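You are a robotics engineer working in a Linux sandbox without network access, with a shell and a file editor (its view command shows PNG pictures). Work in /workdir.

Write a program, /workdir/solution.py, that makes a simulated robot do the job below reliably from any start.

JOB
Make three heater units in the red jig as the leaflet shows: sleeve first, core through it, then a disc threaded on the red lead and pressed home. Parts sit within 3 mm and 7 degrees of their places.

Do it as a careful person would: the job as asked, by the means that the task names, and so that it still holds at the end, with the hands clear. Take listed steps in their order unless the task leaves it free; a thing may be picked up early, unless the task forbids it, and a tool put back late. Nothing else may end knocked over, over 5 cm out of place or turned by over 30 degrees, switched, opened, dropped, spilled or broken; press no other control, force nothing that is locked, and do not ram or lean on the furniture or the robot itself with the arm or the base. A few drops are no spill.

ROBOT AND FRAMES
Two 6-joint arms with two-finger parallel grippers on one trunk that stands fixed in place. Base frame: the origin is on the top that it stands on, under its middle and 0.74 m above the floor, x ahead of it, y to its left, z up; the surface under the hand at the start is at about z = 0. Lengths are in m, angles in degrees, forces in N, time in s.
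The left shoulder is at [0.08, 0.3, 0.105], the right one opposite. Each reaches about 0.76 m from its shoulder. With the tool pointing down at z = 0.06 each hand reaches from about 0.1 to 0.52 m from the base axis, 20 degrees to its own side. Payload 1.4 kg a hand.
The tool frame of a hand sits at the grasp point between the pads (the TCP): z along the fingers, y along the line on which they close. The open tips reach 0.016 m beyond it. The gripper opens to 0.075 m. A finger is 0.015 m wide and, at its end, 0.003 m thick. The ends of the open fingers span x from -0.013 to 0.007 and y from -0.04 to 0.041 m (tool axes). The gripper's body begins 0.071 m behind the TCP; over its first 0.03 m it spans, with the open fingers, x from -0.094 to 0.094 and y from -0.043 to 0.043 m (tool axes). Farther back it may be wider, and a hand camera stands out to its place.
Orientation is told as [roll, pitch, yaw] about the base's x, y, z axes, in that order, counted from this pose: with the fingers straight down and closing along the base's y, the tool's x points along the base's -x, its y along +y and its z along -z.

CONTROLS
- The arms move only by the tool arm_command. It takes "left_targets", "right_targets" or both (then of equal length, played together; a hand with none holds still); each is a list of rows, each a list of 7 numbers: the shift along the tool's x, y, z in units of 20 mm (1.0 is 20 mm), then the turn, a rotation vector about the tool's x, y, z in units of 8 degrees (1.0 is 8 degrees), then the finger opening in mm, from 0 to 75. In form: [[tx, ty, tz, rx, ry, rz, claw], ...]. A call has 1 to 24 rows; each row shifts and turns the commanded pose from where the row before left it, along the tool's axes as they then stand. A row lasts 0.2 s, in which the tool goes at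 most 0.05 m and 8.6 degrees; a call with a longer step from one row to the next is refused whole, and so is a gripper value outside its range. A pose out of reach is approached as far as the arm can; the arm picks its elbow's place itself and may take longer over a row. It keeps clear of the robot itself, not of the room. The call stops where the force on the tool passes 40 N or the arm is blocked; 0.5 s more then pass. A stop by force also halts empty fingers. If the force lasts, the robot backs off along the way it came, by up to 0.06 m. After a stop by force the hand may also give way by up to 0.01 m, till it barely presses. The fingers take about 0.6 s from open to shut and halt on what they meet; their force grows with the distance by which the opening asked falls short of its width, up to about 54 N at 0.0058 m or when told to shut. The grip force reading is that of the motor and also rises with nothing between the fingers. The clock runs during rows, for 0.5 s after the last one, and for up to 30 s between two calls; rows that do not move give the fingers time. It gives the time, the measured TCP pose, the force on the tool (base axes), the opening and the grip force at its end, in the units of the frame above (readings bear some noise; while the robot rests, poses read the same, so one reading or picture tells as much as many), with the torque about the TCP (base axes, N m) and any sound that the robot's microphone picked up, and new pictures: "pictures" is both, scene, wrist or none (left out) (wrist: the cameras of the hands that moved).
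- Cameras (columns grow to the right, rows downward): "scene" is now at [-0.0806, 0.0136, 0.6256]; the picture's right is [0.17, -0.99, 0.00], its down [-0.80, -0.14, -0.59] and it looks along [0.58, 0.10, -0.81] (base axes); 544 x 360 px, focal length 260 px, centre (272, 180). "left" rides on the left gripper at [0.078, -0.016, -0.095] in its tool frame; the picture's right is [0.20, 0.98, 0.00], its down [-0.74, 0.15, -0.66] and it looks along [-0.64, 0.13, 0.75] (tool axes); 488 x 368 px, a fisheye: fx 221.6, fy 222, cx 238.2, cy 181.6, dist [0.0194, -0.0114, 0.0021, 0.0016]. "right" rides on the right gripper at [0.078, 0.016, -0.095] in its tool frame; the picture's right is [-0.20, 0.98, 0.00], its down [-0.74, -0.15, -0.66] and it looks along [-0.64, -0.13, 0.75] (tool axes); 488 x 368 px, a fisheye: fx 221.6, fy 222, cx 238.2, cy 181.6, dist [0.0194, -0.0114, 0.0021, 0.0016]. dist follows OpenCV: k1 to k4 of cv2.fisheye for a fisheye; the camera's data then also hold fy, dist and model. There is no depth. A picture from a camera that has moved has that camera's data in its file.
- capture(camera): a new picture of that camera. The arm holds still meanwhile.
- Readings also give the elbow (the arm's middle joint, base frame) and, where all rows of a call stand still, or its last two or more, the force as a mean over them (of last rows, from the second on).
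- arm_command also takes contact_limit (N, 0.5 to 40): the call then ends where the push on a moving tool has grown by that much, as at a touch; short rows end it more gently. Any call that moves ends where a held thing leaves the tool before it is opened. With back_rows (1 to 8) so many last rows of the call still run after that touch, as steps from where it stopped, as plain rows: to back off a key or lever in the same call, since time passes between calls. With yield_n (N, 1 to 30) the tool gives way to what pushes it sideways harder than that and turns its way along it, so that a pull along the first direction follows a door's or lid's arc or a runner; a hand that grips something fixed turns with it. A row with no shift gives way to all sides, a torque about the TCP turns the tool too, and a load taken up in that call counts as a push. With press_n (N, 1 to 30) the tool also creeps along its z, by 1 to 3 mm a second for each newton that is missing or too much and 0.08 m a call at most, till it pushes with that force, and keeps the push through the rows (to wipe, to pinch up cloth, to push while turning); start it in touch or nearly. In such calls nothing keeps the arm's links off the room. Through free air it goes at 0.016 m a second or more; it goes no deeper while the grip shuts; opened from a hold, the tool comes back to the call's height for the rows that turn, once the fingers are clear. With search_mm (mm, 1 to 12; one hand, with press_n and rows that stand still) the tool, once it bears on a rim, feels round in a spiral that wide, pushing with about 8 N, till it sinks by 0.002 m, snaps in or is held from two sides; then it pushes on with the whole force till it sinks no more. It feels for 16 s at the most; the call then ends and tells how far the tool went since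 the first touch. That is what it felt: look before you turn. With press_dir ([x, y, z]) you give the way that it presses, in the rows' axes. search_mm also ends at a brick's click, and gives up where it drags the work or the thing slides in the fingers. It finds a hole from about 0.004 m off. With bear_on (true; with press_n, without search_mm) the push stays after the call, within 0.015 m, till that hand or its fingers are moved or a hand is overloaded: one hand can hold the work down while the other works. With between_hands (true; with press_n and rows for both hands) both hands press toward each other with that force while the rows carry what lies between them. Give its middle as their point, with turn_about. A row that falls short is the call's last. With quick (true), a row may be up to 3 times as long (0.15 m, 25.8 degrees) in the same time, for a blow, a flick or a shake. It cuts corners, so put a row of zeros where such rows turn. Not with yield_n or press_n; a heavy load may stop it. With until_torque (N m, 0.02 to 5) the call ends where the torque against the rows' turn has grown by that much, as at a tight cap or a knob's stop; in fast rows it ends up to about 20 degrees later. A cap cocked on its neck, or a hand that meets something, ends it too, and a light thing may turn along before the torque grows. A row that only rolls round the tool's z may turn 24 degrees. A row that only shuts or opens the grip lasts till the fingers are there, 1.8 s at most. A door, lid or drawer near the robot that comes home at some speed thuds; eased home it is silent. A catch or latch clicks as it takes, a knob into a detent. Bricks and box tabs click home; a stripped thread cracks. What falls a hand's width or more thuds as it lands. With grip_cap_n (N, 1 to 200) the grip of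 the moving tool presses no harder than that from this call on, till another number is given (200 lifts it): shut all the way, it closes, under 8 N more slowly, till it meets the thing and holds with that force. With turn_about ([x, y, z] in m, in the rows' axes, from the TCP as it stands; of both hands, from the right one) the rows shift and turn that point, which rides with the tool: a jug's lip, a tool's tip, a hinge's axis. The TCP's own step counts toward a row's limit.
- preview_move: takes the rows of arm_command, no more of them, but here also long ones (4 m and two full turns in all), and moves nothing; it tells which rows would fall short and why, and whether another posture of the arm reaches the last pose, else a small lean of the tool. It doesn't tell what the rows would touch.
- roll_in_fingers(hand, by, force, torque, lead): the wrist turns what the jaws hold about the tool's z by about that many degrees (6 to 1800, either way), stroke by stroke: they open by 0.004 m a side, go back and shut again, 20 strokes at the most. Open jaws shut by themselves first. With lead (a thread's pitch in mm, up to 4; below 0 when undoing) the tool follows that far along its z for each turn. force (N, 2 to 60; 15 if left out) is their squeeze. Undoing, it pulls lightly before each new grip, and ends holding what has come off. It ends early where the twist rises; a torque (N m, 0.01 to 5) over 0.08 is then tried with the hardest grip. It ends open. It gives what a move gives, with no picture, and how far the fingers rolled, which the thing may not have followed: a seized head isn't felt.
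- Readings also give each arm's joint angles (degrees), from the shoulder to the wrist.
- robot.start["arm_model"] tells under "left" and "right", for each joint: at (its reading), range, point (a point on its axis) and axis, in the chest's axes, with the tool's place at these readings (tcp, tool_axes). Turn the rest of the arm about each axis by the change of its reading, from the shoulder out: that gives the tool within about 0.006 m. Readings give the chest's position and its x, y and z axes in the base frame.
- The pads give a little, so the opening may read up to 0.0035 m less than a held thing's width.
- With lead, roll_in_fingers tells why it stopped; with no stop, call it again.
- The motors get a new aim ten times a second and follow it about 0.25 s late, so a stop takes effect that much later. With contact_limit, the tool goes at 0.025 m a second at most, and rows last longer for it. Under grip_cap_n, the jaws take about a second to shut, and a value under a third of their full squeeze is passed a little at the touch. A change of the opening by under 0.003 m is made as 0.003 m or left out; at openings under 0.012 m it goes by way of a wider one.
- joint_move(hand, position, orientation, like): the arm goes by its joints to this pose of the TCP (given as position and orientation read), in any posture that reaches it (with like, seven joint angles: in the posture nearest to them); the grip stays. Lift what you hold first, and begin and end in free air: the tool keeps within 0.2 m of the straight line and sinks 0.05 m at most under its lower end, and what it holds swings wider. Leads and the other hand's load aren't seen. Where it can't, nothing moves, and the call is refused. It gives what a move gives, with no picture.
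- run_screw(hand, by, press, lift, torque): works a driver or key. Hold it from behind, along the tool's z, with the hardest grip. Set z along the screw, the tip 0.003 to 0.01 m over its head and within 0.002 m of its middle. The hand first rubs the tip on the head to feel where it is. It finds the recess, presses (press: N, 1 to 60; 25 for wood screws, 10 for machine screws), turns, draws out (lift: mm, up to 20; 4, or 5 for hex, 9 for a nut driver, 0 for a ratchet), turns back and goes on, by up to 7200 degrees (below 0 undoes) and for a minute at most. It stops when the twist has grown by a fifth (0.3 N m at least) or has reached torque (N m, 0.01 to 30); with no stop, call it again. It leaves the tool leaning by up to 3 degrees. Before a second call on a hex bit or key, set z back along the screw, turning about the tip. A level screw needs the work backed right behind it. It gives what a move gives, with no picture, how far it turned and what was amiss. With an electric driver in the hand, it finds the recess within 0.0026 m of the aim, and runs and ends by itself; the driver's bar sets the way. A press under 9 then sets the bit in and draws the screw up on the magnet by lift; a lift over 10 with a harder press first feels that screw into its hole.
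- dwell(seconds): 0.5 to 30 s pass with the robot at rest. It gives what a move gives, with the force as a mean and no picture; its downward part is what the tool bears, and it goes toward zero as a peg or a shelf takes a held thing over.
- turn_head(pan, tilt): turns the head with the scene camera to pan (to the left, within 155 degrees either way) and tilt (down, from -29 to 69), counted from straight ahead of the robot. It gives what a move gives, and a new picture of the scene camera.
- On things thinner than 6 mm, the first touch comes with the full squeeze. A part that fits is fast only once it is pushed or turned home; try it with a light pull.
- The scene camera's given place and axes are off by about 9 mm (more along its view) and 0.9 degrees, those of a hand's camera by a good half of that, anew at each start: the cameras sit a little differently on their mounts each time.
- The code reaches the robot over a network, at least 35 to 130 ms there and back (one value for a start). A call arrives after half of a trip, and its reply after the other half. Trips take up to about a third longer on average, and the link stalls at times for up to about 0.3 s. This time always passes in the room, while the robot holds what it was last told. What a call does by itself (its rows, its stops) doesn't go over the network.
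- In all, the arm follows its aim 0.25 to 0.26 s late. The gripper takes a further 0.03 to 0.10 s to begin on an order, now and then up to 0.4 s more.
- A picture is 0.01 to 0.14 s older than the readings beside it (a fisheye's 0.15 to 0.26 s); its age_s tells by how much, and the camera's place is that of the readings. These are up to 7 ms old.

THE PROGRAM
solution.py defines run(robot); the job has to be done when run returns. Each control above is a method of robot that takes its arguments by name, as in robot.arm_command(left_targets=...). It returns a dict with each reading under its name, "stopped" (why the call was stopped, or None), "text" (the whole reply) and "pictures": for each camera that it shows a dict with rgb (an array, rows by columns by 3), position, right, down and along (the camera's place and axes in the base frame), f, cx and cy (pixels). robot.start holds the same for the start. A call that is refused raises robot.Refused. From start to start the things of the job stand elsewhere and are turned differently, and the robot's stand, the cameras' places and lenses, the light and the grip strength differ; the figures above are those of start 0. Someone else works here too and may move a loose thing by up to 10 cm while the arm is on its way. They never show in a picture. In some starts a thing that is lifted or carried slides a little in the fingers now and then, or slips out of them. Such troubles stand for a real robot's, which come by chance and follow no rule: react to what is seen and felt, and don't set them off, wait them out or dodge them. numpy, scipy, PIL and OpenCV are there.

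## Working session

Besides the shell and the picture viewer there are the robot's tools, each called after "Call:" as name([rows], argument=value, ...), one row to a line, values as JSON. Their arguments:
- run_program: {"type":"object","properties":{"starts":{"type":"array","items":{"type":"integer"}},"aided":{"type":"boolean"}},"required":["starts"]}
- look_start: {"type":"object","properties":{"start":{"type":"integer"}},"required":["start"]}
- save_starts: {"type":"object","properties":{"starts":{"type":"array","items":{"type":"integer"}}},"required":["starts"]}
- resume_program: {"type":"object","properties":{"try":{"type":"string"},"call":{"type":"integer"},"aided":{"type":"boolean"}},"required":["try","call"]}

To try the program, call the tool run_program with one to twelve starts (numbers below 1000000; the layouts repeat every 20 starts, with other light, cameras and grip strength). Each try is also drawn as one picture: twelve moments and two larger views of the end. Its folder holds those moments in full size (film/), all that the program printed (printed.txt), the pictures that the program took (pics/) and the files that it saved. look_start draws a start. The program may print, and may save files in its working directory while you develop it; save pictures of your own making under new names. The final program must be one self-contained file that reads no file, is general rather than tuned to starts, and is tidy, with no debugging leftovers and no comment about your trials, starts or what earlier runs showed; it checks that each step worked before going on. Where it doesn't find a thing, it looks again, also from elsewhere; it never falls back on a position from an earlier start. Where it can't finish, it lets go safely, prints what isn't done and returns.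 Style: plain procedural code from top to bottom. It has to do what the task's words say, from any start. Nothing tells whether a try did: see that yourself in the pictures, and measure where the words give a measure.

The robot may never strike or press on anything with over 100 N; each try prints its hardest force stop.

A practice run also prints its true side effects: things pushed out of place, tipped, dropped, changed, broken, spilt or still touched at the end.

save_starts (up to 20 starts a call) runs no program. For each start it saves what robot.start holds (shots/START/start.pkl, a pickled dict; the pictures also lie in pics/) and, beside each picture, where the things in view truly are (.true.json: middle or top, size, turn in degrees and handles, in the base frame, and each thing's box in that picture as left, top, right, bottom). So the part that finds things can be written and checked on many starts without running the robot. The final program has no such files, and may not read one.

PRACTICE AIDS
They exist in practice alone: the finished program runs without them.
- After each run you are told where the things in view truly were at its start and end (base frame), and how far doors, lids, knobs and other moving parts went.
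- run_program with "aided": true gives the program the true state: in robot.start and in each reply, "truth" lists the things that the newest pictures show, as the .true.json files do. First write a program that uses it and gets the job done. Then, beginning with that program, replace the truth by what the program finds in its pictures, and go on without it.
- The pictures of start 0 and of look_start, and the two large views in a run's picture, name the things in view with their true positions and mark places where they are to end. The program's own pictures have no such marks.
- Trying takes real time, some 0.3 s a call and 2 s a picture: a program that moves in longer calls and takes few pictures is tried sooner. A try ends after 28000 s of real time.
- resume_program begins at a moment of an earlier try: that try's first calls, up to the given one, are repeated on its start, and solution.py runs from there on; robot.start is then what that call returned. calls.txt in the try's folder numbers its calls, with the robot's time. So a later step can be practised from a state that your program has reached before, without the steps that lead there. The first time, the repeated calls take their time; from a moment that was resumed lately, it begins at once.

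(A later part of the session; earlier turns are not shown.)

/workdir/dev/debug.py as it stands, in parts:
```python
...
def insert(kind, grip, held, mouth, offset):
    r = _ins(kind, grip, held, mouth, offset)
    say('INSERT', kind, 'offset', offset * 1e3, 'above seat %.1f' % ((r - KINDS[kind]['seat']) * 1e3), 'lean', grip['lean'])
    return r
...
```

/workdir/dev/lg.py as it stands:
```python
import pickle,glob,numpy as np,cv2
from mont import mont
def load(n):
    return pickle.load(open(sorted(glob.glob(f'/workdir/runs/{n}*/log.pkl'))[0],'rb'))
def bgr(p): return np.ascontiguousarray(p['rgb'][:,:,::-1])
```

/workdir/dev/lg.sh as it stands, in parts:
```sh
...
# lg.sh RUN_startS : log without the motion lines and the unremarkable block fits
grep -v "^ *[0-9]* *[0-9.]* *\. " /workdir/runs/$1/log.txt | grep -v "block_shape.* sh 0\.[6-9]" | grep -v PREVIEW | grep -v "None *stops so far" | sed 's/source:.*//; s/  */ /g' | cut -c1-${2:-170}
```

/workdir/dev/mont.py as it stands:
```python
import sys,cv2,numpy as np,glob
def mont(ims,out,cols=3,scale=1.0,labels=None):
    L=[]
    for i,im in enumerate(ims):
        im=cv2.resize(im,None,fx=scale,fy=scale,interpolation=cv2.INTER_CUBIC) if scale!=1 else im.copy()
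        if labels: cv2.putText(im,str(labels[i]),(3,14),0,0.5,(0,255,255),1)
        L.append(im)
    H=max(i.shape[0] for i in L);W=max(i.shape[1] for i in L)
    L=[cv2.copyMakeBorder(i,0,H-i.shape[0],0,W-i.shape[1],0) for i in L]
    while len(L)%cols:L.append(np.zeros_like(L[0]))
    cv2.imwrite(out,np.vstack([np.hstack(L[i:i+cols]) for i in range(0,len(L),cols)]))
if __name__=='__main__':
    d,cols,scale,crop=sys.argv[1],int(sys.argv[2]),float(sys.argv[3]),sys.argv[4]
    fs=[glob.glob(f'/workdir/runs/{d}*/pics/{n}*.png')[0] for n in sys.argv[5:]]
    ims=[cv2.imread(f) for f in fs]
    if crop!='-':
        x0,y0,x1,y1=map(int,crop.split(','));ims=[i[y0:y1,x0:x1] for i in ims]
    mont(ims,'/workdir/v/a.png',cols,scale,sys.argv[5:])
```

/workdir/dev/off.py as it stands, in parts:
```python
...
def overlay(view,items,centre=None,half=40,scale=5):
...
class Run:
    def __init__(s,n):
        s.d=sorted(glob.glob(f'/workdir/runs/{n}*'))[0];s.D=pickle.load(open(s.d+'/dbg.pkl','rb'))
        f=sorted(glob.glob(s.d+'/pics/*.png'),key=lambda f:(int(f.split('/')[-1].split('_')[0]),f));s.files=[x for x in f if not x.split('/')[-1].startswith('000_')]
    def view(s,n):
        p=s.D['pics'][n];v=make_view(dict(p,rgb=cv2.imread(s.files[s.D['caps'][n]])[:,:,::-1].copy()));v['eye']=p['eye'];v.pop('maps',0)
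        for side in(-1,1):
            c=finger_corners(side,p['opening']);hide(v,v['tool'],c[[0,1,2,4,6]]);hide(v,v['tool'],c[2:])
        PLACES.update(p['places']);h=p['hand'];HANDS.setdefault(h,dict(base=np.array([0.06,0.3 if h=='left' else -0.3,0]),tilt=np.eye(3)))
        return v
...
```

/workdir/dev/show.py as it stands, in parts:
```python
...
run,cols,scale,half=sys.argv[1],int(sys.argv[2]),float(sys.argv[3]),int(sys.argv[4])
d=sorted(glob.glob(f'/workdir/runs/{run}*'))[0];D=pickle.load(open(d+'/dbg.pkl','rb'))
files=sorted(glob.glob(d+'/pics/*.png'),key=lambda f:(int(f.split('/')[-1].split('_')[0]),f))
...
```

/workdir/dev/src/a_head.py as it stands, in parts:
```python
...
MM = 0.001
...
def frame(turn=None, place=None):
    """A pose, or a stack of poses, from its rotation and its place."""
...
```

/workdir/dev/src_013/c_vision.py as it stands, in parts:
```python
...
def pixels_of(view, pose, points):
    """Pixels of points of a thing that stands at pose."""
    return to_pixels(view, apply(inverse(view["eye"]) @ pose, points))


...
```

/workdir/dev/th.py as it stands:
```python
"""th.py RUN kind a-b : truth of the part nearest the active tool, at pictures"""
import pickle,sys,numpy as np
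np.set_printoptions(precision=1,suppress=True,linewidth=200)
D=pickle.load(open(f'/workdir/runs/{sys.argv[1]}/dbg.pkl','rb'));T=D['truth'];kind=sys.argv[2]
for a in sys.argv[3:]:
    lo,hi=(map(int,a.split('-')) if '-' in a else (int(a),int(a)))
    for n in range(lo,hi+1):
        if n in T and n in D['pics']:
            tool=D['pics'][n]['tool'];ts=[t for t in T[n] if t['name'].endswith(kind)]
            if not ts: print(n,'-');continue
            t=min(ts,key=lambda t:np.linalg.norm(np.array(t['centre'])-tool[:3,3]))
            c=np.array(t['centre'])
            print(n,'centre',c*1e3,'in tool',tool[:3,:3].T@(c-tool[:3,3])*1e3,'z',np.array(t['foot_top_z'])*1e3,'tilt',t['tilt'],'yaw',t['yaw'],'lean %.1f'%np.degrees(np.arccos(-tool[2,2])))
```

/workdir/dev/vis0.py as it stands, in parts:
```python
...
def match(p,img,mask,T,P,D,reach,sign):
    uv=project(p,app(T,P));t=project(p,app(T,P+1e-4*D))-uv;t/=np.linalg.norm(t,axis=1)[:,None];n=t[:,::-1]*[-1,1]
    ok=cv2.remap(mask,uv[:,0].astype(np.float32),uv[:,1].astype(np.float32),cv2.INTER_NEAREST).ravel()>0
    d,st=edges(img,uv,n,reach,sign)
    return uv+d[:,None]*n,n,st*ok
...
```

```bash
cd /workdir/dev; grep -E "^ *(45[0-9]|46[0-9]) " ../runs/015_start1/log.txt | grep -v block_shape | sed 's/source:.*//; s/  */ /g' | cut -c1-150; echo;  grep -E "^ *(51[0-9]|52[0-9]) " ../runs/015_start4/log.txt | grep -v block_shape | sed 's/source:.*//; s/  */ /g' | cut -c1-150
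```

```text
451 462.5 . right 4 lag [-0.71 -3.97 -1.88] [-0.1 -0.1 0.3] 0.0081 56.5
452 464.9 . right 9 lag [-1.2 -2.9 -2. ] [-0.2 -0.2 -0.3] 0.0081 56.7
452 464.9 < pick <16.2 0.0 55.3|y180.0 z-21.8,0.0>
452 464.9 > set_in core {cost:1.001 hand:right lean:20 pick:23.23 set:13.45 hole:2 
453 470.2 . right 24 lag [-0.91 -3.19 -2.64] [0.2 1.6 0.5] 0.0081 57.2
454 471.0 . right 1 lag [-0.91 -3.19 -2.54] [0.5 0.3 -0.1] 0.0081 57
455 471.0 fit pic455 sleeve step [ 0.17 -0.38 -0.04] [ 0.43 0.22 -0. ] sh 0.85 seen 1.00 sw 0.47 sc 24
456 473.0 . right 2 lag [-1.63 -3.37 -0.89] [0 0.5 0.6] 0.0081 57.1
457 474.2 . right 3 lag [-1.33 -3.47 -0.24] [0.7 0.6 0.2] 0.0081 56.4
458 474.2 fit pic458 core step [-0.26 -0.38 -0.65] [-0.52 -0.11 -0.01] sh 0.55 seen 0.35 sw -0.06 sc 14
458 474.2 fit pic458 core step [ 0.01 -0.54 -1.12] [-0.5 -0.06 -0.05] sh 0.59 seen 0.35 sw -0.23 sc 15
458 474.2 HELD core sure True d [-0.18 -0.78 -0.65] [-0.52 -0.11 -0.01]
459 475.8 . right 2 lag [-1. -3.89 -1.07] [-0.6 -0.7 0.6] 0.0081 56.7
460 476.6 . right 1 lag [-1.3 -4.21 -1.81] [-1.7 -1.6 -0.8] 0.0081 56.9
461 477.3 . right 1 lag [-0.72 -4.05 -1.86] [0 -0.4 -0.6] 0.0081 56.8
462 478.1 . right 1 lag [-0.52 -3.75 -1.5 ] [1 1.3 1.1] 0.0081 56.8
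463 478.9 . right 1 lag [-0.92 -3.75 -1.25] [0 -0.4 -0.4] 0.0081 56.8
464 479.6 . right 1 lag [-1.02 -3.95 -0.29] [0.2 -0.3 5.3] 0.0081 56.9
465 480.4 . right 1 lag [-1.42 -4.05 2.27] [-0.1 0.2 8.1] 0.0081 56.7
466 481.2 . right 1 lag [-1.82 -4.25 4.43] [-0.3 -1.2 12.8] 0.0081 57.2
467 481.2 fit pic467 core step [-0.06 -0.25 -0.24] [ 0.09 -0.25 -0.05] sh 0.64 seen 0.35 sw -0.37 sc 14
467 481.2 fit pic467 core step [-0.1 -0.03 -8.05] [-1.03 -9.89 -0.07] sh 0.52 seen 0.54 sw 0.07 sc 21
467 481.2 HELD core sure False d [ 7.63 -0.84 -7.37] [-1.03 -9.89 -0.07]
468 483.3 . right 4 lag [-0.71 -3.75 -1.71] [-1 -2.9 -1.1] 0.0081 57
468 483.3 HOLD core feel False d [ 0.08 -0.53 -0.15] [ -1.55 -10. -0.04] mouth [55.22 -0.49 13.96]
469 484.0 . right 1 lag [-1.17 -4.15 -3.21] [0.1 -0.6 -0.7] 0.0081 57

510 524.1 . right 2 lag [-0.25 -1.29 1.32] [-0.5 -0.2 -0.7] 0.03 0.2
511 524.9 . right 1 lag [-0.53 -1.59 2.14] [-0.8 -0.4 -0.2] 0.03 0
512 525.8 . right 1 lag [ 0.32 -1.97 1.89] [-2.1 -0.3 -0.4] 0.03 0.1
513 526.5 . right 1 lag [ 0.85 -2.38 2.07] [-1.3 -0.8 0.1] 0.03 0
514 527.4 . right 1 lag [ 0.67 -2.29 1.72] [0.3 0 0.3] 0.03 0.1
516 529.3 . right 4 lag [ 1.07 -2.29 1.32] [0.8 -0.1 0.7] 0.0081 50.9
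517 531.6 . right 9 lag [ 1. -1.2 1.4] [-0.2 -0.2 -1.4] 0.0081 50.5
517 531.6 < pick <20.9 -0.0 54.4|y180.0 z-26.1,0.0>
517 531.6 > set_in core {cost:1.685 hand:right lean:25 pick:0.6723 set:0.7061 hole:1 
518 537.1 . right 24 lag [-0.77 -2.74 1.12] [1.5 3.2 0] 0.0081 50.5
519 537.9 . right 1 lag [-0.77 -2.44 0.72] [0.5 1.1 0.8] 0.0081 51.6
520 537.9 fit pic520 sleeve step [ 0.35 -0.2 -0.01] [ 0.17 0.15 -0. ] sh 0.89 seen 1.00 sw 0.57 sc 24
521 539.7 . right 2 lag [ 0.19 -3.5 2.21] [-0.9 -0.3 -0.4] 0.0081 51.5
522 540.9 . right 3 lag [ 0.29 -4.1 1.29] [-0.3 1.3 0.5] 0.0081 50.6
523 540.9 fit pic523 core step [ 0.07 -0.25 0.51] [-0.43 1.01 -0.03] sh 0.68 seen 0.34 sw 0.21 sc 19
523 540.9 fit pic523 core step [-0.02 -0.3 0.78] [-0.33 1.42 0.01] sh 0.75 seen 0.34 sw 0.27 sc 24
523 540.9 HELD core sure True d [-0.73 -0.59 0.52] [-0.43 1.01 -0.03]
524 542.6 . right 2 lag [ 0.16 -3.84 1.19] [0.4 0.5 -0.8] 0.0081 51.2
525 543.4 . right 1 lag [ 0.27 -2.63 1.93] [-1.2 -2.3 -0.9] 0.0081 51.2
526 544.2 . right 1 lag [ 0.47 -2.33 3.79] [-0.7 -0.3 0.8] 0.0081 51
527 544.2 fit pic527 core step [0.02 0.08 0.02] [-0.08 0.12 0.01] sh 0.71 seen 0.34 sw 0.06 sc 22
527 544.2 fit pic527 core step [-0.11 -0.23 -7.91] [ -1.46 -11.14 -0.04] sh 0.56 seen 0.52 sw 0.24 sc 22
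527 544.2 HELD core sure True d [-0.07 0.02 0.02] [-0.08 0.12 0.01]
528 546.1 . right 3 lag [ 1.54 -2.6 2.3 ] [-2.2 -2.4 -1.2] 0.0081 51.3
528 546.1 HOLD core feel False d [ 7.42 -2.08 -6.88] [-0.5 1.13 -0.02] mouth [ 0.38 -0.24 13.99]
529 546.9 . right 1 lag [ 0.86 -2.31 2. ] [0.5 1.4 1.1] 0.0081 51.5
```

```bash
cd /workdir/dev; cat > t_force.py <<'P'
import re,sys,numpy as np
for r in sys.argv[1:]:
    rows=[]
    for l in open(f'/workdir/runs/{r}/log.txt'):
        m=re.match(r'\s*(\d+)\s+[\d.]+\s+\. (\w+) (\d+) lag \[(.*?)\] \[(.*?)\] ([\d.e-]+) ([\d.e-]+)',l)
        if m: rows.append((int(m[1]),m[2]=='left',int(m[3]),*map(float,m[4].split()),*map(float,m[5].split()),float(m[6]),float(m[7])))
    a=np.array(rows)
    for h in (1,0):
        b=a[a[:,1]==h]
        if len(b)<20: continue
        print(r,'LR'[1-h],len(b),'fz hist',np.histogram(b[:,8],[-50,-4,-3,-2,-1,0,1,2,3,4,5,6,8,12,100])[0],'lag z pct',np.percentile(b[np.abs(b[:,8])<2,5],[1,10,50,90,99]).round(1),'grip',np.median(b[b[:,10]>20,10]) if (b[:,10]>20).any() else 0)
P
python3 t_force.py 015_start{1,2,3,4,15}; for s in 15 3; do echo == $s; grep -E "HOLD|INSERT|!!|> (pick|put_back)|< (pick|set_in|is_seated|press_home|choose_grip) (False|None)" ../runs/015_start$s/log.txt | grep -v "None *stops so far" | sed 's/source:.*//; s/  */ /g' | cut -c1-130 | awk 'NR<=75'; done
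```

```text
015_start1 L 140 fz hist [ 0  0  0  2 35 71 14  2  3  4  0  2  2  5] lag z pct [-1.1 -0.7  0.4  1.3  1.7] grip 57.0
015_start1 R 677 fz hist [  0   0   0  43 223 268  41   5  13   7  17  21  31   8] lag z pct [-3.7 -2.5 -1.2 -0.   1.3] grip 57.0
015_start2 L 90 fz hist [ 0  0  0  4 17 46 12  0  3  0  1  2  3  2] lag z pct [-1.  -0.6  0.   0.8  8.5] grip 54.0
015_start2 R 537 fz hist [  0   0   0  16 172 224  41   7   6   4  11  14  29  13] lag z pct [-3.  -2.2 -1.1  0.3  1.1] grip 54.0
015_start3 L 1083 fz hist [  0   0   2  41 280 383  80  36  22  20  17  17  64 121] lag z pct [-24.5  -9.2  -1.1   7.2  28.3] grip 54.0
015_start4 L 105 fz hist [ 0  0  0  3 34 40 12  3  0  0  0  5  5  3] lag z pct [-1.  -0.7  0.5  1.3  5.7] grip 51.1
015_start4 R 663 fz hist [  0   0   1  40 222 291  55   6  14  11   5  13   5   0] lag z pct [-1.2  0.3  2.   3.4  4.4] grip 51.0
015_start15 L 519 fz hist [  0   0   0  16 160 218  34   2   1   1   1   7  21  58] lag z pct [-3.8 -3.1 -1.9  0.1 24.4] grip 60.0
015_start15 R 190 fz hist [ 0  0  0  7 63 86  6  5  6  5  5  3  4  0] lag z pct [-2.5 -1.8 -0.6  0.6 48.3] grip 60.0
== 15
 27 66.2 > pick sleeve {cost:6.988 hand:left lean:0 pick:-62 set:32.49 hole:0 
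 52 99.8 HOLD sleeve feel False d [ 0.77 0.31 -0.03] [ 0.01 -0.68 0. ] mouth [-55. 0. -0.]
 66 110.5 INSERT sleeve offset [0. 0. 0.] above seat -0.8 lean 0
 72 123.3 > pick sleeve {cost:3.863 hand:right lean:30 pick:-222 set:32.6 hole:2 
 98 159.8 HOLD sleeve feel False d [-1.21 -0.24 1.56] [-0.41 -0.36 0. ] mouth [55. 0. 0.]
117 174.6 INSERT sleeve offset [0. 0. 0.] above seat 14.3 lean 30
130 186.6 HOLD sleeve feel True d [-1.53 0.26 1.2 ] [ 0.04 -0.08 0. ] mouth [55. 0. 0.]
142 195.6 INSERT sleeve offset [0. 0. 0.] above seat 15.4 lean 30
154 206.7 HOLD sleeve feel False d [ 1.57 -0.2 -1.14] [ 0.09 -0.09 -0. ] mouth [55. 0. 0.]
173 221.7 INSERT sleeve offset [1.26 0.81 0. ] above seat -1.7 lean 30
180 240.6 > pick sleeve {cost:5.801 hand:right lean:30 pick:-232 set:-268.5 hole:1 
208 276.6 HOLD sleeve feel False d [-1.73 -0.46 1.18] [-0.45 0.12 -0. ] mouth [ 0. -0. 0.]
220 285.7 INSERT sleeve offset [0. 0. 0.] above seat 15.2 lean 30
232 296.9 HOLD sleeve feel True d [-0.01 -0. 0.03] [-0.01 -0.02 0. ] mouth [ 0. -0. 0.]
250 311.0 INSERT sleeve offset [0. 0. 0.] above seat 15.2 lean 30
262 322.4 HOLD sleeve feel False d [-0.04 -0. 0.04] [-0.03 -0.02 0. ] mouth [ 0. -0. 0.]
283 338.9 INSERT sleeve offset [-0.04 1.5 0. ] above seat -0.8 lean 30
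289 353.6 > pick core {cost:17.43 hand:left lean:0 pick:-70.84 set:31.56 hole:0 
319 396.1 HOLD core feel False d [6.84 0.15 1.8 ] [ 1.47 -13.9 0.21] mouth [-54.89 -0.29 13.99]
340 412.5 INSERT core offset [0. 0. 0.] above seat 26.5 lean 0
354 426.4 HOLD core feel True d [-0.51 -0.17 1.95] [-0. 0. -0.] mouth [-54.89 -0.29 13.99]
376 443.9 INSERT core offset [0. 0. 0.] above seat 25.2 lean 0
390 457.7 HOLD core feel False d [-1.38 -0.45 5.31] [ 0. -0. 0.] mouth [-55.15 -0.05 14.01]
414 476.9 INSERT core offset [1.28 0.79 0. ] above seat 8.8 lean 0
428 492.1 HOLD core feel False d [0. 0. 0.] [0. 0. 0.] mouth [-54.98 -0.23 14. ]
450 509.9 INSERT core offset [-1.28 -0.79 0. ] above seat 11.8 lean 0
465 525.1 HOLD core feel False d [0. 0. 0.] [0. 0. 0.] mouth [-54.63 -0.15 14. ]
488 543.4 INSERT core offset [-0.79 1.28 0. ] above seat 11.9 lean 0
503 558.8 HOLD core feel False d [0. 0. 0.] [0. 0. 0.] mouth [-55.04 -0. 14.01]
531 581.6 INSERT core offset [ 0.79 -1.28 0. ] above seat 3.7 lean 0
540 600.1 < is_seated False
542 605.0 > pick core {cost:1.999 hand:left lean:20 pick:0.5564 set:12.6 hole:1 
572 642.5 !! arm_command stopped in row 1 (left hand): the force on the tool passed its limit at 41 N (the readings are from after
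574 644.5 HOLD core feel False d [ 1.52 -0.34 -0.84] [-0.2 -2.01 -0.08] mouth [ 0.55 0.12 13.99]
594 661.3 !! arm_command stopped in row 1 (left hand): the force on the tool passed its limit at 44 N (the readings are from after
595 661.3 INSERT core offset [0. 0. 0.] above seat 26.6 lean 20
607 673.1 !! arm_command stopped in row 1 (left hand): the force on the tool passed its limit at 45 N (the readings are from after
609 675.1 HOLD core feel True d [ 0.41 0.29 -0.01] [ 0.2 -0.25 -0.01] mouth [ 0.55 0.12 13.99]
626 688.7 INSERT core offset [0. 0. 0.] above seat 40.6 lean 20
640 702.4 HOLD core feel False d [-0.72 -0.04 0.07] [-0.18 0.85 -0.05] mouth [ 0.39 -0.38 13.96]
666 723.3 INSERT core offset [1.46 0.33 0. ] above seat -0.6 lean 20
670 728.5 > pick core {cost:1.693 hand:left lean:25 pick:-10.62 set:2.272 hole:2 
701 767.0 HOLD core feel False d [-7.78 0.66 3. ] [ 2.3 -4.69 0.04] mouth [55.52 -0.63 13.93]
720 783.0 !! arm_command stopped in row 1 (left hand): the force on the tool passed its limit at 48 N (the readings are from after
721 783.0 INSERT core offset [0. 0. 0.] above seat 32.6 lean 25
735 796.7 HOLD core feel True d [-0.7 -0.48 0.23] [-0.4 0.94 0.01] mouth [55.52 -0.63 13.93]
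765 821.1 INSERT core offset [0. 0. 0.] above seat -3.1 lean 25
774 839.1 < is_seated False
781 858.7 > pick disc {cost:0.4869 hand:left lean:15 pick:59.97 set:2.372 hole:1 
815 897.5 HOLD disc feel False d [0.36 0.07 0.03] [ 0.5 -0.53 -0. ] mouth [ 1.96 2.22 57.02]
835 914.2 !! arm_command None heard: snap stops so far: 4, the hardest at 48 N
838 916.0 INSERT disc offset [0. 0. 0.] above seat 0.5 lean 15
== 3
 27 64.1 > pick sleeve {cost:3.066 hand:left lean:25 pick:-160.4 set:-19.13 hole:2 
 59 106.1 HOLD sleeve feel False d [-3.01 0.2 1.75] [0.51 0.54 0. ] mouth [55. -0. 0.]
 68 112.3 INSERT sleeve offset [0. 0. 0.] above seat 14.8 lean 25
 80 122.8 HOLD sleeve feel True d [-2.63 0.12 0.6 ] [0.43 1.01 0. ] mouth [55. -0. 0.]
 89 128.9 INSERT sleeve offset [0. 0. 0.] above seat 14.0 lean 25
104 141.7 HOLD sleeve feel False d [-3.56 0.14 0.91] [ 0.73 1.31 -0.01] mouth [55. -0. 0.]
124 156.7 INSERT sleeve offset [ 1.42 -0.49 0. ] above seat 9.9 lean 25
137 167.9 HOLD sleeve feel False d [-6.91 0.18 4.62] [0.73 0.79 0. ] mouth [55. -0. 0.]
157 182.7 INSERT sleeve offset [-1.42 0.49 0. ] above seat 3.6 lean 25
161 187.8 > pick sleeve {cost:2.87 hand:left lean:10 pick:-140.4 set:20.81 hole:0 
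191 228.1 HOLD sleeve feel False d [ 0.9 0.16 -0.69] [-0.14 -0.31 0. ] mouth [-55. 0. -0.]
209 241.4 INSERT sleeve offset [0. 0. 0.] above seat -0.8 lean 10
213 246.4 > pick sleeve {cost:1.94 hand:left lean:20 pick:-140.4 set:-9.29 hole:1 
246 288.5 HOLD sleeve feel False d [-0.04 0.16 -0.07] [0.19 0.08 0. ] mouth [0. 0. 0.]
258 297.1 INSERT sleeve offset [0. 0. 0.] above seat 15.1 lean 20
272 309.3 HOLD sleeve feel True d [-0. 0.03 -0.06] [0.03 0.05 0. ] mouth [0. 0. 0.]
291 323.3 INSERT sleeve offset [0. 0. 0.] above seat -1.0 lean 20
295 328.3 > pick core {cost:3.311 hand:left lean:30 pick:-22.09 set:0.4208 hole:2 
320 360.4 HOLD core feel False d [-0.13 0.07 0.16] [ 1.31 -10.86 -0.03] mouth [55. -0. 14.]
347 381.6 !! arm_command stopped in row 1 (left hand): the force on the tool passed its limit at 47 N (the readings are from after
348 381.6 INSERT core offset [0. 0. 0.] above seat 9.2 lean 30
363 396.5 HOLD core feel True d [-1.91 0.58 -3.57] [0.51 2.51 0.14] mouth [55. -0. 14.]
389 416.2 INSERT core offset [0. 0. 0.] above seat -2.9 lean 30
398 433.3 < is_seated False
400 438.4 > pick core {cost:1.131 hand:left lean:20 pick:-17.73 set:0.8036 hole:2 
429 473.7 HOLD core feel False d [-4.93 0.07 2.52] [ 1.2 -6.63 -0.02] mouth [55. 0. 14.]
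451 491.0 !! arm_command stopped in row 1 (left hand): the force on the tool passed its limit at 44 N (the readings are from after
452 491.0 INSERT core offset [0. 0. 0.] above seat 8.4 lean 20
467 506.1 HOLD core feel True d [-4.81 0.58 -3.58] [0.39 6.2 0.01] mouth [55. 0. 14.]
497 528.8 INSERT core offset [0. 0. 0.] above seat -7.2 lean 20
506 546.0 < is_seated False
508 551.1 > pick core {cost:0.5964 hand:left lean:20 pick:-27.12 set:0.5934 hole:1 
537 581.6 > pick core {cost:3.192 hand:left lean:10 pick:-47.98 set:0.5934 hole:1 
569 620.0 HOLD core feel False d [-0.35 -0.16 0.54] [-0.05 -1.9 0.15] mouth [-0.18 -0.23 13.99]
592 638.2 !! arm_command stopped in row 1 (left hand): the force on the tool passed its limit at 46 N (the readings are from after
593 638.2 INSERT core offset [0. 0. 0.] above seat 26.8 lean 10
607 651.1 HOLD core feel True d [0.58 0.02 0.31] [ 0.06 -1.26 0.07] mouth [-0.18 -0.23 13.99]
624 663.7 INSERT core offset [0. 0. 0.] above seat 41.6 lean 10
634 674.3 HOLD core feel False d [ 3.31 0.49 -5.99] [-0.04 0.14 0.08] mouth [-0.16 -0.18 14. ]
657 691.6 INSERT core offset [1.5 0.02 0. ] above seat 21.3 lean 10
672 705.4 HOLD core feel False d [-3.12 -0.7 5.45] [-0.31 0.99 0.07] mouth [ 0.06 -0.47 13.98]
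692 720.4 INSERT core offset [-1.5 -0.02 0. ] above seat 26.6 lean 10
706 733.4 HOLD core feel False d [-0.05 -0. 0.1 ] [ 0.1 -0.89 0.09] mouth [ 0.1 -0.38 13.98]
730 751.5 INSERT core offset [-0.02 1.5 0. ] above seat 26.7 lean 10
743 763.6 HOLD core feel False d [ 0.14 0.04 -0.02] [ 0.07 -0.39 0.07] mouth [ 0.16 -0.23 13.99]
771 784.8 INSERT core offset [ 0.02 -1.5 0. ] above seat -0.8 lean 10
780 802.9 > pick disc {cost:0.4524 hand:left lean:20 pick:9.975 set:-9.304 hole:1 
819 843.7 HOLD disc feel False d [ 0.16 0.11 -0.32] [ 0.03 -0.56 -0. ] mouth [ 0.93 2.91 57.06]
835 855.3 INSERT disc offset [0. 0. 0.] above seat 33.9 lean 20
848 866.8 HOLD disc feel True d [ 1.41 0.15 -1.14] [-0.01 -0.72 0. ] mouth [ 0.93 2.91 57.06]
874 887.2 !! arm_command None heard: snap stops so far: 3, the hardest at 47 N
876 888.0 INSERT disc offset [0. 0. 0.] above seat -1.2 lean 20
885 905.6 < is_seated False
888 912.8 > pick disc {cost:0.5192 hand:left lean:20 pick:49.99 set:-9.256 hole:1 
925 952.2 HOLD disc feel False d [ 0.21 0.13 -0.15] [ 0.09 -0.81 0. ] mouth [ 1.83 3.31 57.08]
951 971.6 INSERT disc offset [0. 0. 0.] above seat 7.3 lean 20
952 972.9 !! arm_command stopped in row 1 (left hand): the force on the tool passed its limit at 44 N (the readings are from after
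952 972.9 < press_home False
961 989.8 < is_seated False
964 997.0 > pick disc {cost:0.6882 hand:left lean:15 pick:40.01 set:-9.179 hole:1 
1008 1041.2 HOLD disc feel False d [0.84 0.12 1.46] [-0.3 -1.56 -0. ] mouth [ 0. 0. 57.]
1032 1060.2 !! arm_command stopped in row 1 (left hand): the force on the tool passed its limit at 52 N (the readings are from aft
1033 1060.2 INSERT disc offset [0. 0. 0.] above seat 12.9 lean 15
1044 1073.6 HOLD disc feel True d [3.07 0.48 2.83] [ 0.71 -38.52 0.07] mouth [ 0. 0. 57.]
1045 1074.4 !! arm_command None left hand out of reach, approached as far as the arm can: row 1 (row 1: joint 4 at its end (1 is a
1071 1094.2 INSERT disc offset [0. 0. 0.] above seat 15.2 lean 15
1076 1100.9 HOLD disc feel False d [ 0.51 -0.14 -0.16] [ 0.34 -1.04 0. ] mouth [-0. 0. 57.]
1103 1121.8 INSERT disc offset [ 1.48 -0.24 0. ] above seat 15.4 lean 15
1108 1128.3 HOLD disc feel False d [ 0.38 -0.24 0.07] [ 0.51 -0.85 -0. ] mouth [ 0. 0. 57.]
1109 1129.3 !! arm_command None left hand out of reach, approached as far as the arm can: row 2 (row 2: joint 4 at its end (1 is a
1135 1148.9 INSERT disc offset [-1.48 0.24 0. ] above seat 14.8 lean 15
1136 1150.2 !! arm_command stopped in row 3 (left hand): the force on the tool passed its limit at 42 N (the readings are from aft
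1149 1161.1 HOLD disc feel False d [0.29 0. 3.78] [ 0.7 -2.84 0.22] mouth [ 0. 0. 57.]
1150 1161.9 !! arm_command None left hand out of reach, approached as far as the arm can: row 1 (row 1: joint 4 at its end (1 is a
1175 1180.5 INSERT disc offset [0.24 1.48 0. ] above seat 20.1 lean 15
```

```bash
cd /workdir/dev; cat > lr.sh <<'P'
#!/bin/bash
# lr.sh RUN a b [width] : log lines of these calls
awk -v a=$2 -v b=$3 '$1>=a && $1<=b' /workdir/runs/$1/log.txt | grep -v "None *stops so far" | sed 's/source:.*//; s/  */ /g; s/block_shape step/B/' | cut -c1-${4:-130}
P
chmod +x lr.sh; ./lr.sh 015_start3 44 80; python3 th.py 015_start3 sleeve 28-80
```

```text
 44 87.9 . left 5 lag [ 0.1 0.2 -2.3] [0.2 -0.1 0] 0.0048 54.1
 44 87.9 < pick <12.9 0.0 36.2|y180.0 z-24.0,-0.0>
 44 87.9 > set_in sleeve {cost:3.066 hand:left lean:25 pick:-160.4 set:-19.13 hole:2 
 45 93.4 . left 24 lag [-12.01 -30.59 74.12] [-0.4 0.5 -0.4] 0.0048 54
 46 95.8 . left 9 lag [0.49 1.01 0.42] [0.5 0 0.2] 0.0048 54.2
 47 95.8 fit pic47 B [-2.45 3.58 0.11] [ 1.3 0.19 -0.09] sh 0.87 seen 1.00 sw -0.03 sc 122
 47 95.8 fit pic47 B [-0.52 5.53 -2.68] [1.31 0.19 0.77] sh 0.87 seen 1.00 sw -0.04 sc 122
 48 97.6 . left 2 lag [ 0.04 0.86 -0.39] [0.3 -1.5 0.9] 0.0048 53.1
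 49 98.6 . left 2 lag [-0.46 0.36 -0.79] [0.1 -0.5 0.3] 0.0048 53.9
 50 98.6 fit pic50 B [ 0.48 -0.4 -0.53] [-0.29 -0.08 -0.36] sh 0.90 seen 1.00 sw 0.10 sc 128
 50 98.6 fit pic50 sleeve step [-0.19 0.16 -0.31] [0.26 0.38 0. ] sh 0.72 seen 0.55 sw 0.60 sc 13
 50 98.6 fit pic50 sleeve step [-0.05 0.04 0.42] [0.28 3.44 0. ] sh 0.70 seen 0.55 sw 0.52 sc 14
 50 98.6 HELD sleeve sure True d [-0.35 0.27 -0.31] [0.26 0.38 0. ]
 51 100.0 . left 2 lag [-0.08 0.53 -1.51] [0.3 0 0.5] 0.0048 54
 52 100.8 . left 1 lag [-0.28 0.73 -0.35] [0.6 0.2 0.5] 0.0048 54.6
 53 101.6 . left 1 lag [-0.48 0.13 -0.19] [-0.4 -0.3 0.6] 0.0048 53.7
 54 102.4 . left 1 lag [-0.78 1.03 0.06] [-1.2 -0.1 5] 0.0048 53.5
 55 103.2 . left 1 lag [-0.88 1.13 2.12] [-1.3 2.8 15.5] 0.0048 53.7
 56 103.9 . left 1 lag [-0.58 2.23 3.08] [-4.5 3.2 24.3] 0.0048 53.4
 57 104.7 . left 1 lag [-0.68 2.13 5.14] [-4.6 5.2 27.1] 0.0051 54.4
 58 104.7 fit pic58 B [-1.59 -0.6 -2.57] [-0.59 0.76 0.14] sh 0.88 seen 0.99 sw 0.17 sc 122
 58 104.7 fit pic58 sleeve step [-0.09 0.12 -0.11] [0.26 0.16 0. ] sh 0.87 seen 0.61 sw 0.68 sc 18
 58 104.7 fit pic58 sleeve step [-0.08 0.11 0.51] [0.1 2.21 0. ] sh 0.89 seen 0.55 sw 0.62 sc 17
 58 104.7 HELD sleeve sure True d [-0.16 0.23 -0.11] [0.26 0.16 0. ]
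 59 106.1 . left 2 lag [ 0.05 0.53 -0.11] [-0.8 0.1 -1.3] 0.0048 53.8
 59 106.1 HOLD sleeve feel False d [-3.01 0.2 1.75] [0.51 0.54 0. ] mouth [55. -0. 0.]
 60 106.9 . left 1 lag [-1.21 0.31 -0.71] [0 1.2 0] 0.0048 54.7
 61 107.9 . left 2 lag [-0.21 -0.69 1.09] [0.1 0 1.2] 0.0048 54.2
 62 108.7 . left 1 lag [-0.15 -0.68 0.36] [-0.1 0.6 1.5] 0.0048 54
 63 108.7 fit pic63 B [1.38 0.84 2.22] [ 0.18 -0.5 0.31] sh 0.88 seen 0.99 sw 0.29 sc 123
 64 109.9 . left 2 lag [0.17 0.05 0.31] [0.3 -0.9 0.6] 0.0048 53.7
 65 110.7 . left 1 lag [-0.23 -0.05 0.61] [0.5 -0.2 -0.6] 0.0048 54
 66 111.5 . left 1 lag [-0.23 0.45 2.21] [-0.8 0.9 11.1] 0.0048 54.1
 67 112.3 . left 1 lag [-0.53 0.35 3.91] [-2.9 2.2 18.1] 0.0048 53.8
 68 112.3 fit pic68 B [-0.36 -0.68 -0.8 ] [-0.19 0.13 -0.27] sh 0.89 seen 0.98 sw 0.24 sc 125
 68 112.3 INSERT sleeve offset [0. 0. 0.] above seat 14.8 lean 25
 69 114.1 . left 5 lag [-0.1 -1.2 0.14] [0 0.5 -1.5] 0.0048 53.9
 70 114.9 . left 1 lag [ 0.19 -1.72 -0.07] [1.2 -2 0.5] 0.0048 54.2
 71 115.9 . left 2 lag [ 0.59 -0.82 -0.07] [-0.6 -0.3 -0.2] 0.0048 54.2
 72 115.9 fit pic72 B [0.39 0.99 0.93] [ 0.17 -0.31 0.2 ] sh 0.88 seen 1.00 sw 0.31 sc 125
 72 115.9 fit pic72 sleeve step [-0.31 0.02 -0.58] [ 0.23 0.64 -0. ] sh 0.74 seen 0.58 sw 0.67 sc 13
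 72 115.9 fit pic72 sleeve step [-0.06 -0.07 -0.03] [ 0.23 3.69 -0. ] sh 0.73 seen 0.55 sw 0.57 sc 14
 72 115.9 HELD sleeve sure True d [-0.59 0.12 -0.58] [ 0.23 0.64 -0. ]
 73 117.4 . left 2 lag [-0.1 -0.36 -1.33] [1 -1.3 0.6] 0.0048 54.2
 74 118.2 . left 1 lag [ 0.2 -0.66 -0.17] [0.1 -0.5 1.2] 0.0048 54.1
 75 118.9 . left 1 lag [ 0.2 -0.46 -0.51] [-0.8 -0.5 0] 0.0048 53.7
 76 119.7 . left 1 lag [0.3 0.14 0.94] [-1.6 0.6 5.4] 0.0048 54.3
 77 120.5 . left 1 lag [0.2 0.84 2.3 ] [-3.1 2 14.7] 0.0048 53.9
 78 121.3 . left 1 lag [1.1 0.14 3.76] [-3.3 2.8 21.5] 0.0048 54.5
 79 121.3 fit pic79 B [-0.85 -0.74 -2.22] [-0.34 0.44 -0.15] sh 0.89 seen 1.00 sw 0.29 sc 125
 79 121.3 fit pic79 sleeve step [-0.19 0.1 -0.3 ] [0.2 0.37 0. ] sh 0.82 seen 0.61 sw 0.71 sc 16
 79 121.3 fit pic79 sleeve step [-0.08 0.02 0.55] [0.15 3.64 0. ] sh 0.84 seen 0.58 sw 0.65 sc 17
 79 121.3 HELD sleeve sure True d [-0.35 0.19 -0.3 ] [0.2 0.37 0. ]
 80 122.8 . left 2 lag [ 1.29 -0.15 -0.59] [-1 0.2 -1.1] 0.0048 54
 80 122.8 HOLD sleeve feel True d [-2.63 0.12 0.6 ] [0.43 1.01 0. ] mouth [55. -0. 0.]
30 centre [ 94. -56.  19.] in tool [20.2 10.1 66. ] z [ 4. 34.] tilt 0 yaw -86.0 lean 24.7
35 centre [ 94. -56.  19.] in tool [ 6.9  3.1 35.1] z [ 4. 34.] tilt 0 yaw -86.0 lean 24.8
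42 centre [ 94. -56.  19.] in tool [ 4.4  2.8 24. ] z [ 4. 34.] tilt 0 yaw -86.0 lean 24.7
47 centre [170. 125.  77.] in tool [10.  -6.2 16.4] z [62. 93.] tilt 1 yaw 53.0 lean 22.8
50 centre [176. 138.  57.] in tool [ 8.8 -5.1 15.2] z [42. 72.] tilt 0 yaw 53.0 lean 24.0
58 centre [176. 138.  47.] in tool [ 6.8 -5.9 12.4] z [31. 62.] tilt 2 yaw 52.0 lean 25.3
63 centre [174. 127.  48.] in tool [ 9.9 -5.3 15.9] z [33. 64.] tilt 4 yaw 52.0 lean 24.1
68 centre [175. 126.  46.] in tool [ 8.7 -5.5 14.2] z [31. 62.] tilt 4 yaw 51.0 lean 24.9
72 centre [178. 136.  54.] in tool [10.  -5.4 14.8] z [39. 70.] tilt 5 yaw 51.0 lean 24.4
79 centre [180. 136.  47.] in tool [ 8.3 -5.9 11.6] z [31. 62.] tilt 8 yaw 50.0 lean 25.8
```

```bash
cd /workdir/dev; cat > t_views.py <<'P'
"""t_views.py cols scale half RUN:n ... crops round the fingertips"""
from off import *
from mont import mont
import sys
cols,scale,half=int(sys.argv[1]),int(sys.argv[2]),int(sys.argv[3]);ims=[];labs=[];Rs={}
for a in sys.argv[4:]:
    r,n=a.split(':');R=Rs.setdefault(r,Run(r));v=R.view(int(n))
    c=pixels_of(v,v['tool'],np.array([[0.012,0,0.028]]))[0]
    ims.append(overlay(v,[],c,half,scale));labs.append(a[4:])
mont(ims,'/workdir/v/a.png',cols,1,labs)
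P
grep -E "HELD core" ../runs/015_start{1,2,3,4,15}/log.txt | awk '{print $1,$2}' | sed 's/.*015_//; s/\/log.txt//' | tr '\n' ' ' | cut -c1-1500; python3 t_views.py 4 4 45 015_start1:458 015_start1:467 015_start2:338 015_start4:523 015_start15:309 015_start15:564 015_start3:313 015_start3:561
```

```text
start1:254 282.7 start1:261 288.3 start1:281 304.9 start1:289 311.3 start1:341 365.8 start1:349 372.1 start1:366 386.2 start1:373 391.7 start1:396 410.6 start1:405 417.7 start1:458 474.2 start1:467 481.2 start1:493 502.5 start1:501 508.6 start1:519 523.7 start1:526 529.2 start1:555 552.6 start1:564 559.4 start1:583 575.0 start1:590 580.5 start1:615 600.7 start1:623 606.9 start1:648 627.4 start1:655 632.9 start1:681 654.0 start1:689 660.5 start1:776 761.0 start1:784 767.2 start2:336 356.5 start2:346 364.6 start2:398 423.1 start2:405 429.0 start2:423 444.6 start2:430 450.4 start2:452 469.4 start2:460 476.0 start2:511 532.2 start2:519 538.8 start3:311 351.7 start3:319 358.1 start3:352 386.2 start3:418 464.1 start3:428 472.0 start3:456 495.8 start3:558 610.0 start3:568 618.1 start3:597 642.0 start3:606 649.3 start3:628 668.4 start3:633 672.4 start3:661 695.7 start3:671 703.5 start3:696 724.5 start3:705 731.6 start3:734 755.5 start3:742 761.8 start4:394 406.4 start4:402 413.1 start4:456 471.6 start4:464 478.2 start4:523 540.9 start4:527 544.2 start4:555 568.7 start4:566 577.8 start4:586 594.9 start4:593 600.8 start4:617 621.4 start4:625 628.0 start4:654 652.6 start4:661 658.3 start4:685 678.7 start4:692 684.4 start4:717 705.8 start4:724 711.4 start4:749 732.7 start4:757 739.2 start15:308 385.1 start15:318 393.7 start15:344 416.8 start15:353 424.4 start15:380 448.2 start15:389 455.7 start15:418 482.3 start15:454 514.6 start15:492 548.4 start15:564 634.7 start15:573 642.5 start15:59Traceback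 (most recent call last):
  File "/workdir/dev/t_views.py", line 7, in <module>
    r,n=a.split(':');R=Rs.setdefault(r,Run(r));v=R.view(int(n))
                                                 ~~~~~~^^^^^^^^
  File "/workdir/dev/off.py", line 27, in view
    p=s.D['pics'][n];v=make_view(dict(p,rgb=cv2.imread(s.files[s.D['caps'][n]])[:,:,::-1].copy()));v['eye']=p['eye'];v.pop('maps',0)
      ~~~~~~~~~~~^^^
KeyError: 338
```

```bash
cd /workdir/dev; sed -i "s|runs/{n}\*'))\[0\]|runs/{n}')+glob.glob(f'/workdir/runs/{n}_*'))[0]|" off.py; sed -i "s|runs/{run}\*'))\[0\]|runs/{run}')+glob.glob(f'/workdir/runs/{run}_*'))[0]|" show.py; python3 t_views.py 4 4 48 015_start1:458 015_start1:467 015_start2:336 015_start4:523 015_start15:308 015_start15:564 015_start3:311 015_start3:558
```

```text
(no output)
```

View /workdir/v/a.png

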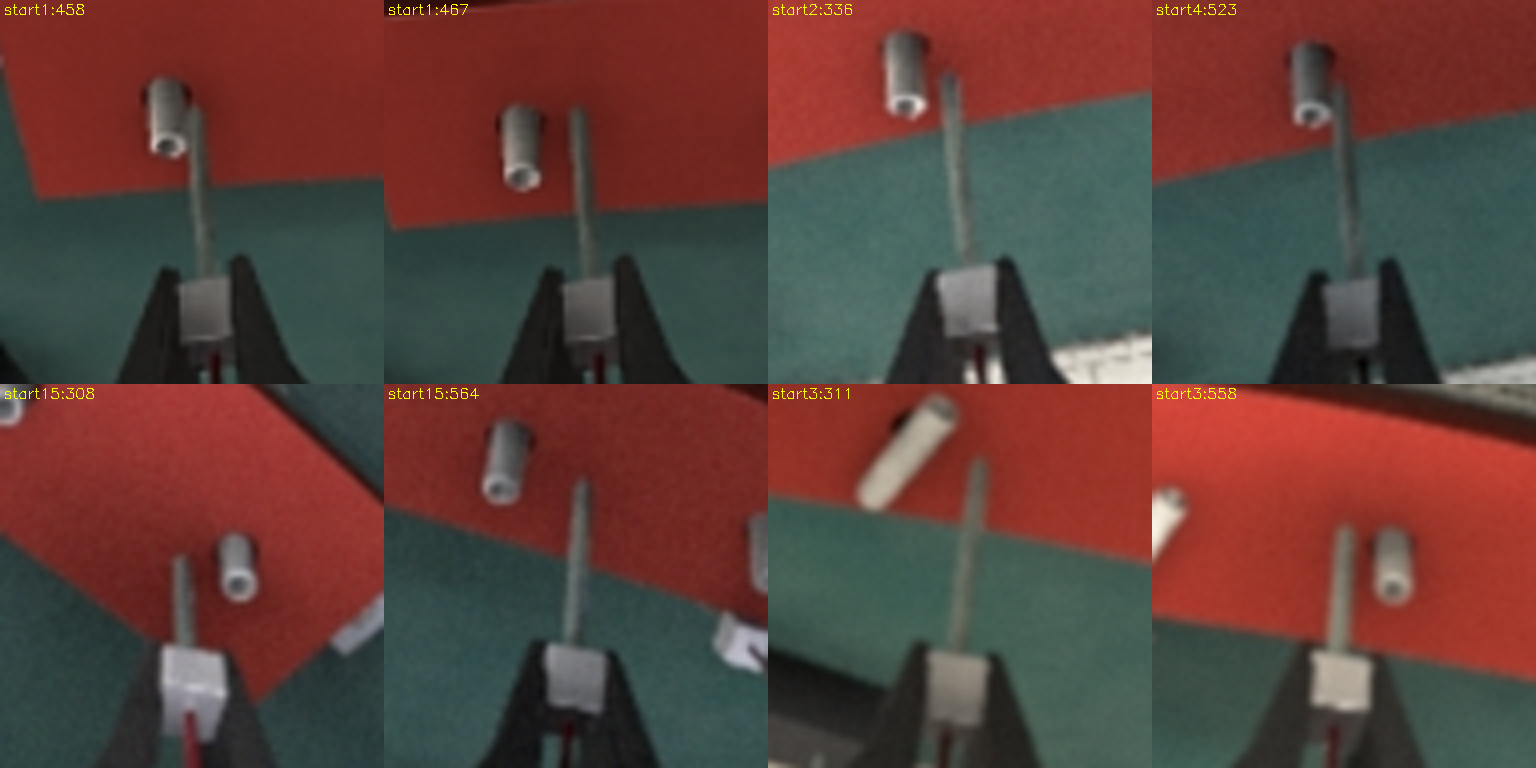

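```bash
cd /workdir/dev; ./lr.sh 015_start3 157 161 | grep -v " \. "; python3 th.py 015_start3 sleeve 157-165; cat > heldset.py <<'P'
"""cases of held parts: (run, picture, kind, prior, truth)"""
from off import *
import re
def jig_true(R):
    # seated or not, the jig's middle is one of a few round places
    p=np.median([v['places']['jig'][:3,3] for v in R.D['pics'].values() if v.get('over')=='jig'],axis=0)
    return p
def cases(runs):
    out=[]
    for r in runs:
        R=Run(r);held=None;kind=None;pick=0
        for l in open(R.d+'/log.txt'):
            m=re.search(r'> pick (\w+)',l)
            if m: kind=m[1];held=None
            m=re.search(r'< pick <(\S+) (\S+) (\S+)\|y\S+ z(\S+),',l)
            if m:
                a=np.radians(float(m[4]));ax=np.array([np.sin(a),0,-np.cos(a)]);pick+=1;first=True
                held=frame(np.c_[np.cross([0,1,0],ax),[0,1,0],ax],np.array([float(m[k]) for k in (1,2,3)])*MM)
            m=re.match(r'\s*(\d+).* HELD (\w+)',l)
            if m and held is not None:
                n=int(m[1])
                if n not in R.D['truth']: continue
                tool=R.D['pics'][n]['tool'];ts=[t for t in R.D['truth'][n] if t['name'].endswith(kind)]
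                if not ts: continue
                t=min(ts,key=lambda t:np.linalg.norm(np.array(t['centre'])-tool[:3,3]))
                if np.linalg.norm(np.array(t['centre'])-tool[:3,3])<0.04: out.append(dict(R=R,run=r,n=n,kind=kind,held=held,t=t,pick=pick))
    return out
P
python3 - <<'P'
import sys;sys.path.insert(0,'/workdir/dev')
import os;os.chdir('/workdir/dev')
from heldset import *
for r in ['015_start%d'%k for k in (1,2,3,4,15)]:
    R=Run(r);last=R.D['truth'][max(R.D['truth'])]
    s={tuple(t['centre']) for T in R.D['truth'].values() for t in T if t['name'].endswith('sleeve') and t['foot_top_z']==[0.016,0.046]}
    print(r,jig_true(R),sorted(s))
P
```

```text
157 182.7 fit pic157 B [ 0.38 -1.16 -1.03] [-0.39 0.1 -0.32] sh 0.86 seen 0.90 sw 0.45 sc 109
157 182.7 INSERT sleeve offset [-1.42 0.49 0. ] above seat 3.6 lean 25
157 182.7 < set_in True
160 187.8 > is_seated left sleeve 2
161 187.8 fit pic161 B [-0.07 2.14 1.45] [ 1.52 -0.1 0.51] sh 0.86 seen 0.93 sw -0.11 sc 111
161 187.8 fit pic161 B [-2.07 0.13 -3.4 ] [ 1.52 -0.09 0.81] sh 0.86 seen 0.93 sw -0.11 sc 111
161 187.8 fit pic161 sleeve step [0.09 0.16 2.21] [0.09 1.41 0. ] sh 0.63 seen 1.00 sw 0.68 sc 15
161 187.8 < is_seated True
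161 187.8 > choose_grip sleeve [0 1]
161 187.8 < choose_grip {cost:2.87 hand:left lean:10 pick:-140.4 set:20.81 hole:0 
161 187.8 > pick sleeve {cost:2.87 hand:left lean:10 pick:-140.4 set:20.81 hole:0 
157 centre [183. 125.  39.] in tool [13.  -4.3  0.6] z [30. 49.] tilt 69 yaw 62.0 lean 29.9
161 centre [182. 124.  34.] in tool [47.8 -1.7 57.4] z [30. 39.] tilt 90 yaw 71.0 lean 28.5
164 centre [  98. -108.   19.] in tool [ 8.1 10.8 66.8] z [ 4. 34.] tilt 0 yaw -86.0 lean 11.4
015_start1 [0.32 0.09 0.04] [(0.327, 0.025, 0.031), (0.327, 0.08, 0.031), (0.327, 0.135, 0.031)]
015_start2 [ 0.33 -0.01  0.03] [(0.327, -0.075, 0.031), (0.327, -0.02, 0.031), (0.327, 0.035, 0.031)]
015_start3 [0.18 0.18 0.03] [(0.177, 0.18, 0.031), (0.177, 0.235, 0.031)]
015_start4 [0.32 0.08 0.03] [(0.327, 0.025, 0.031), (0.327, 0.08, 0.031), (0.327, 0.135, 0.031)]
015_start15 [0.18 0.23 0.03] [(0.177, 0.175, 0.031), (0.177, 0.23, 0.031), (0.177, 0.285, 0.031)]
```

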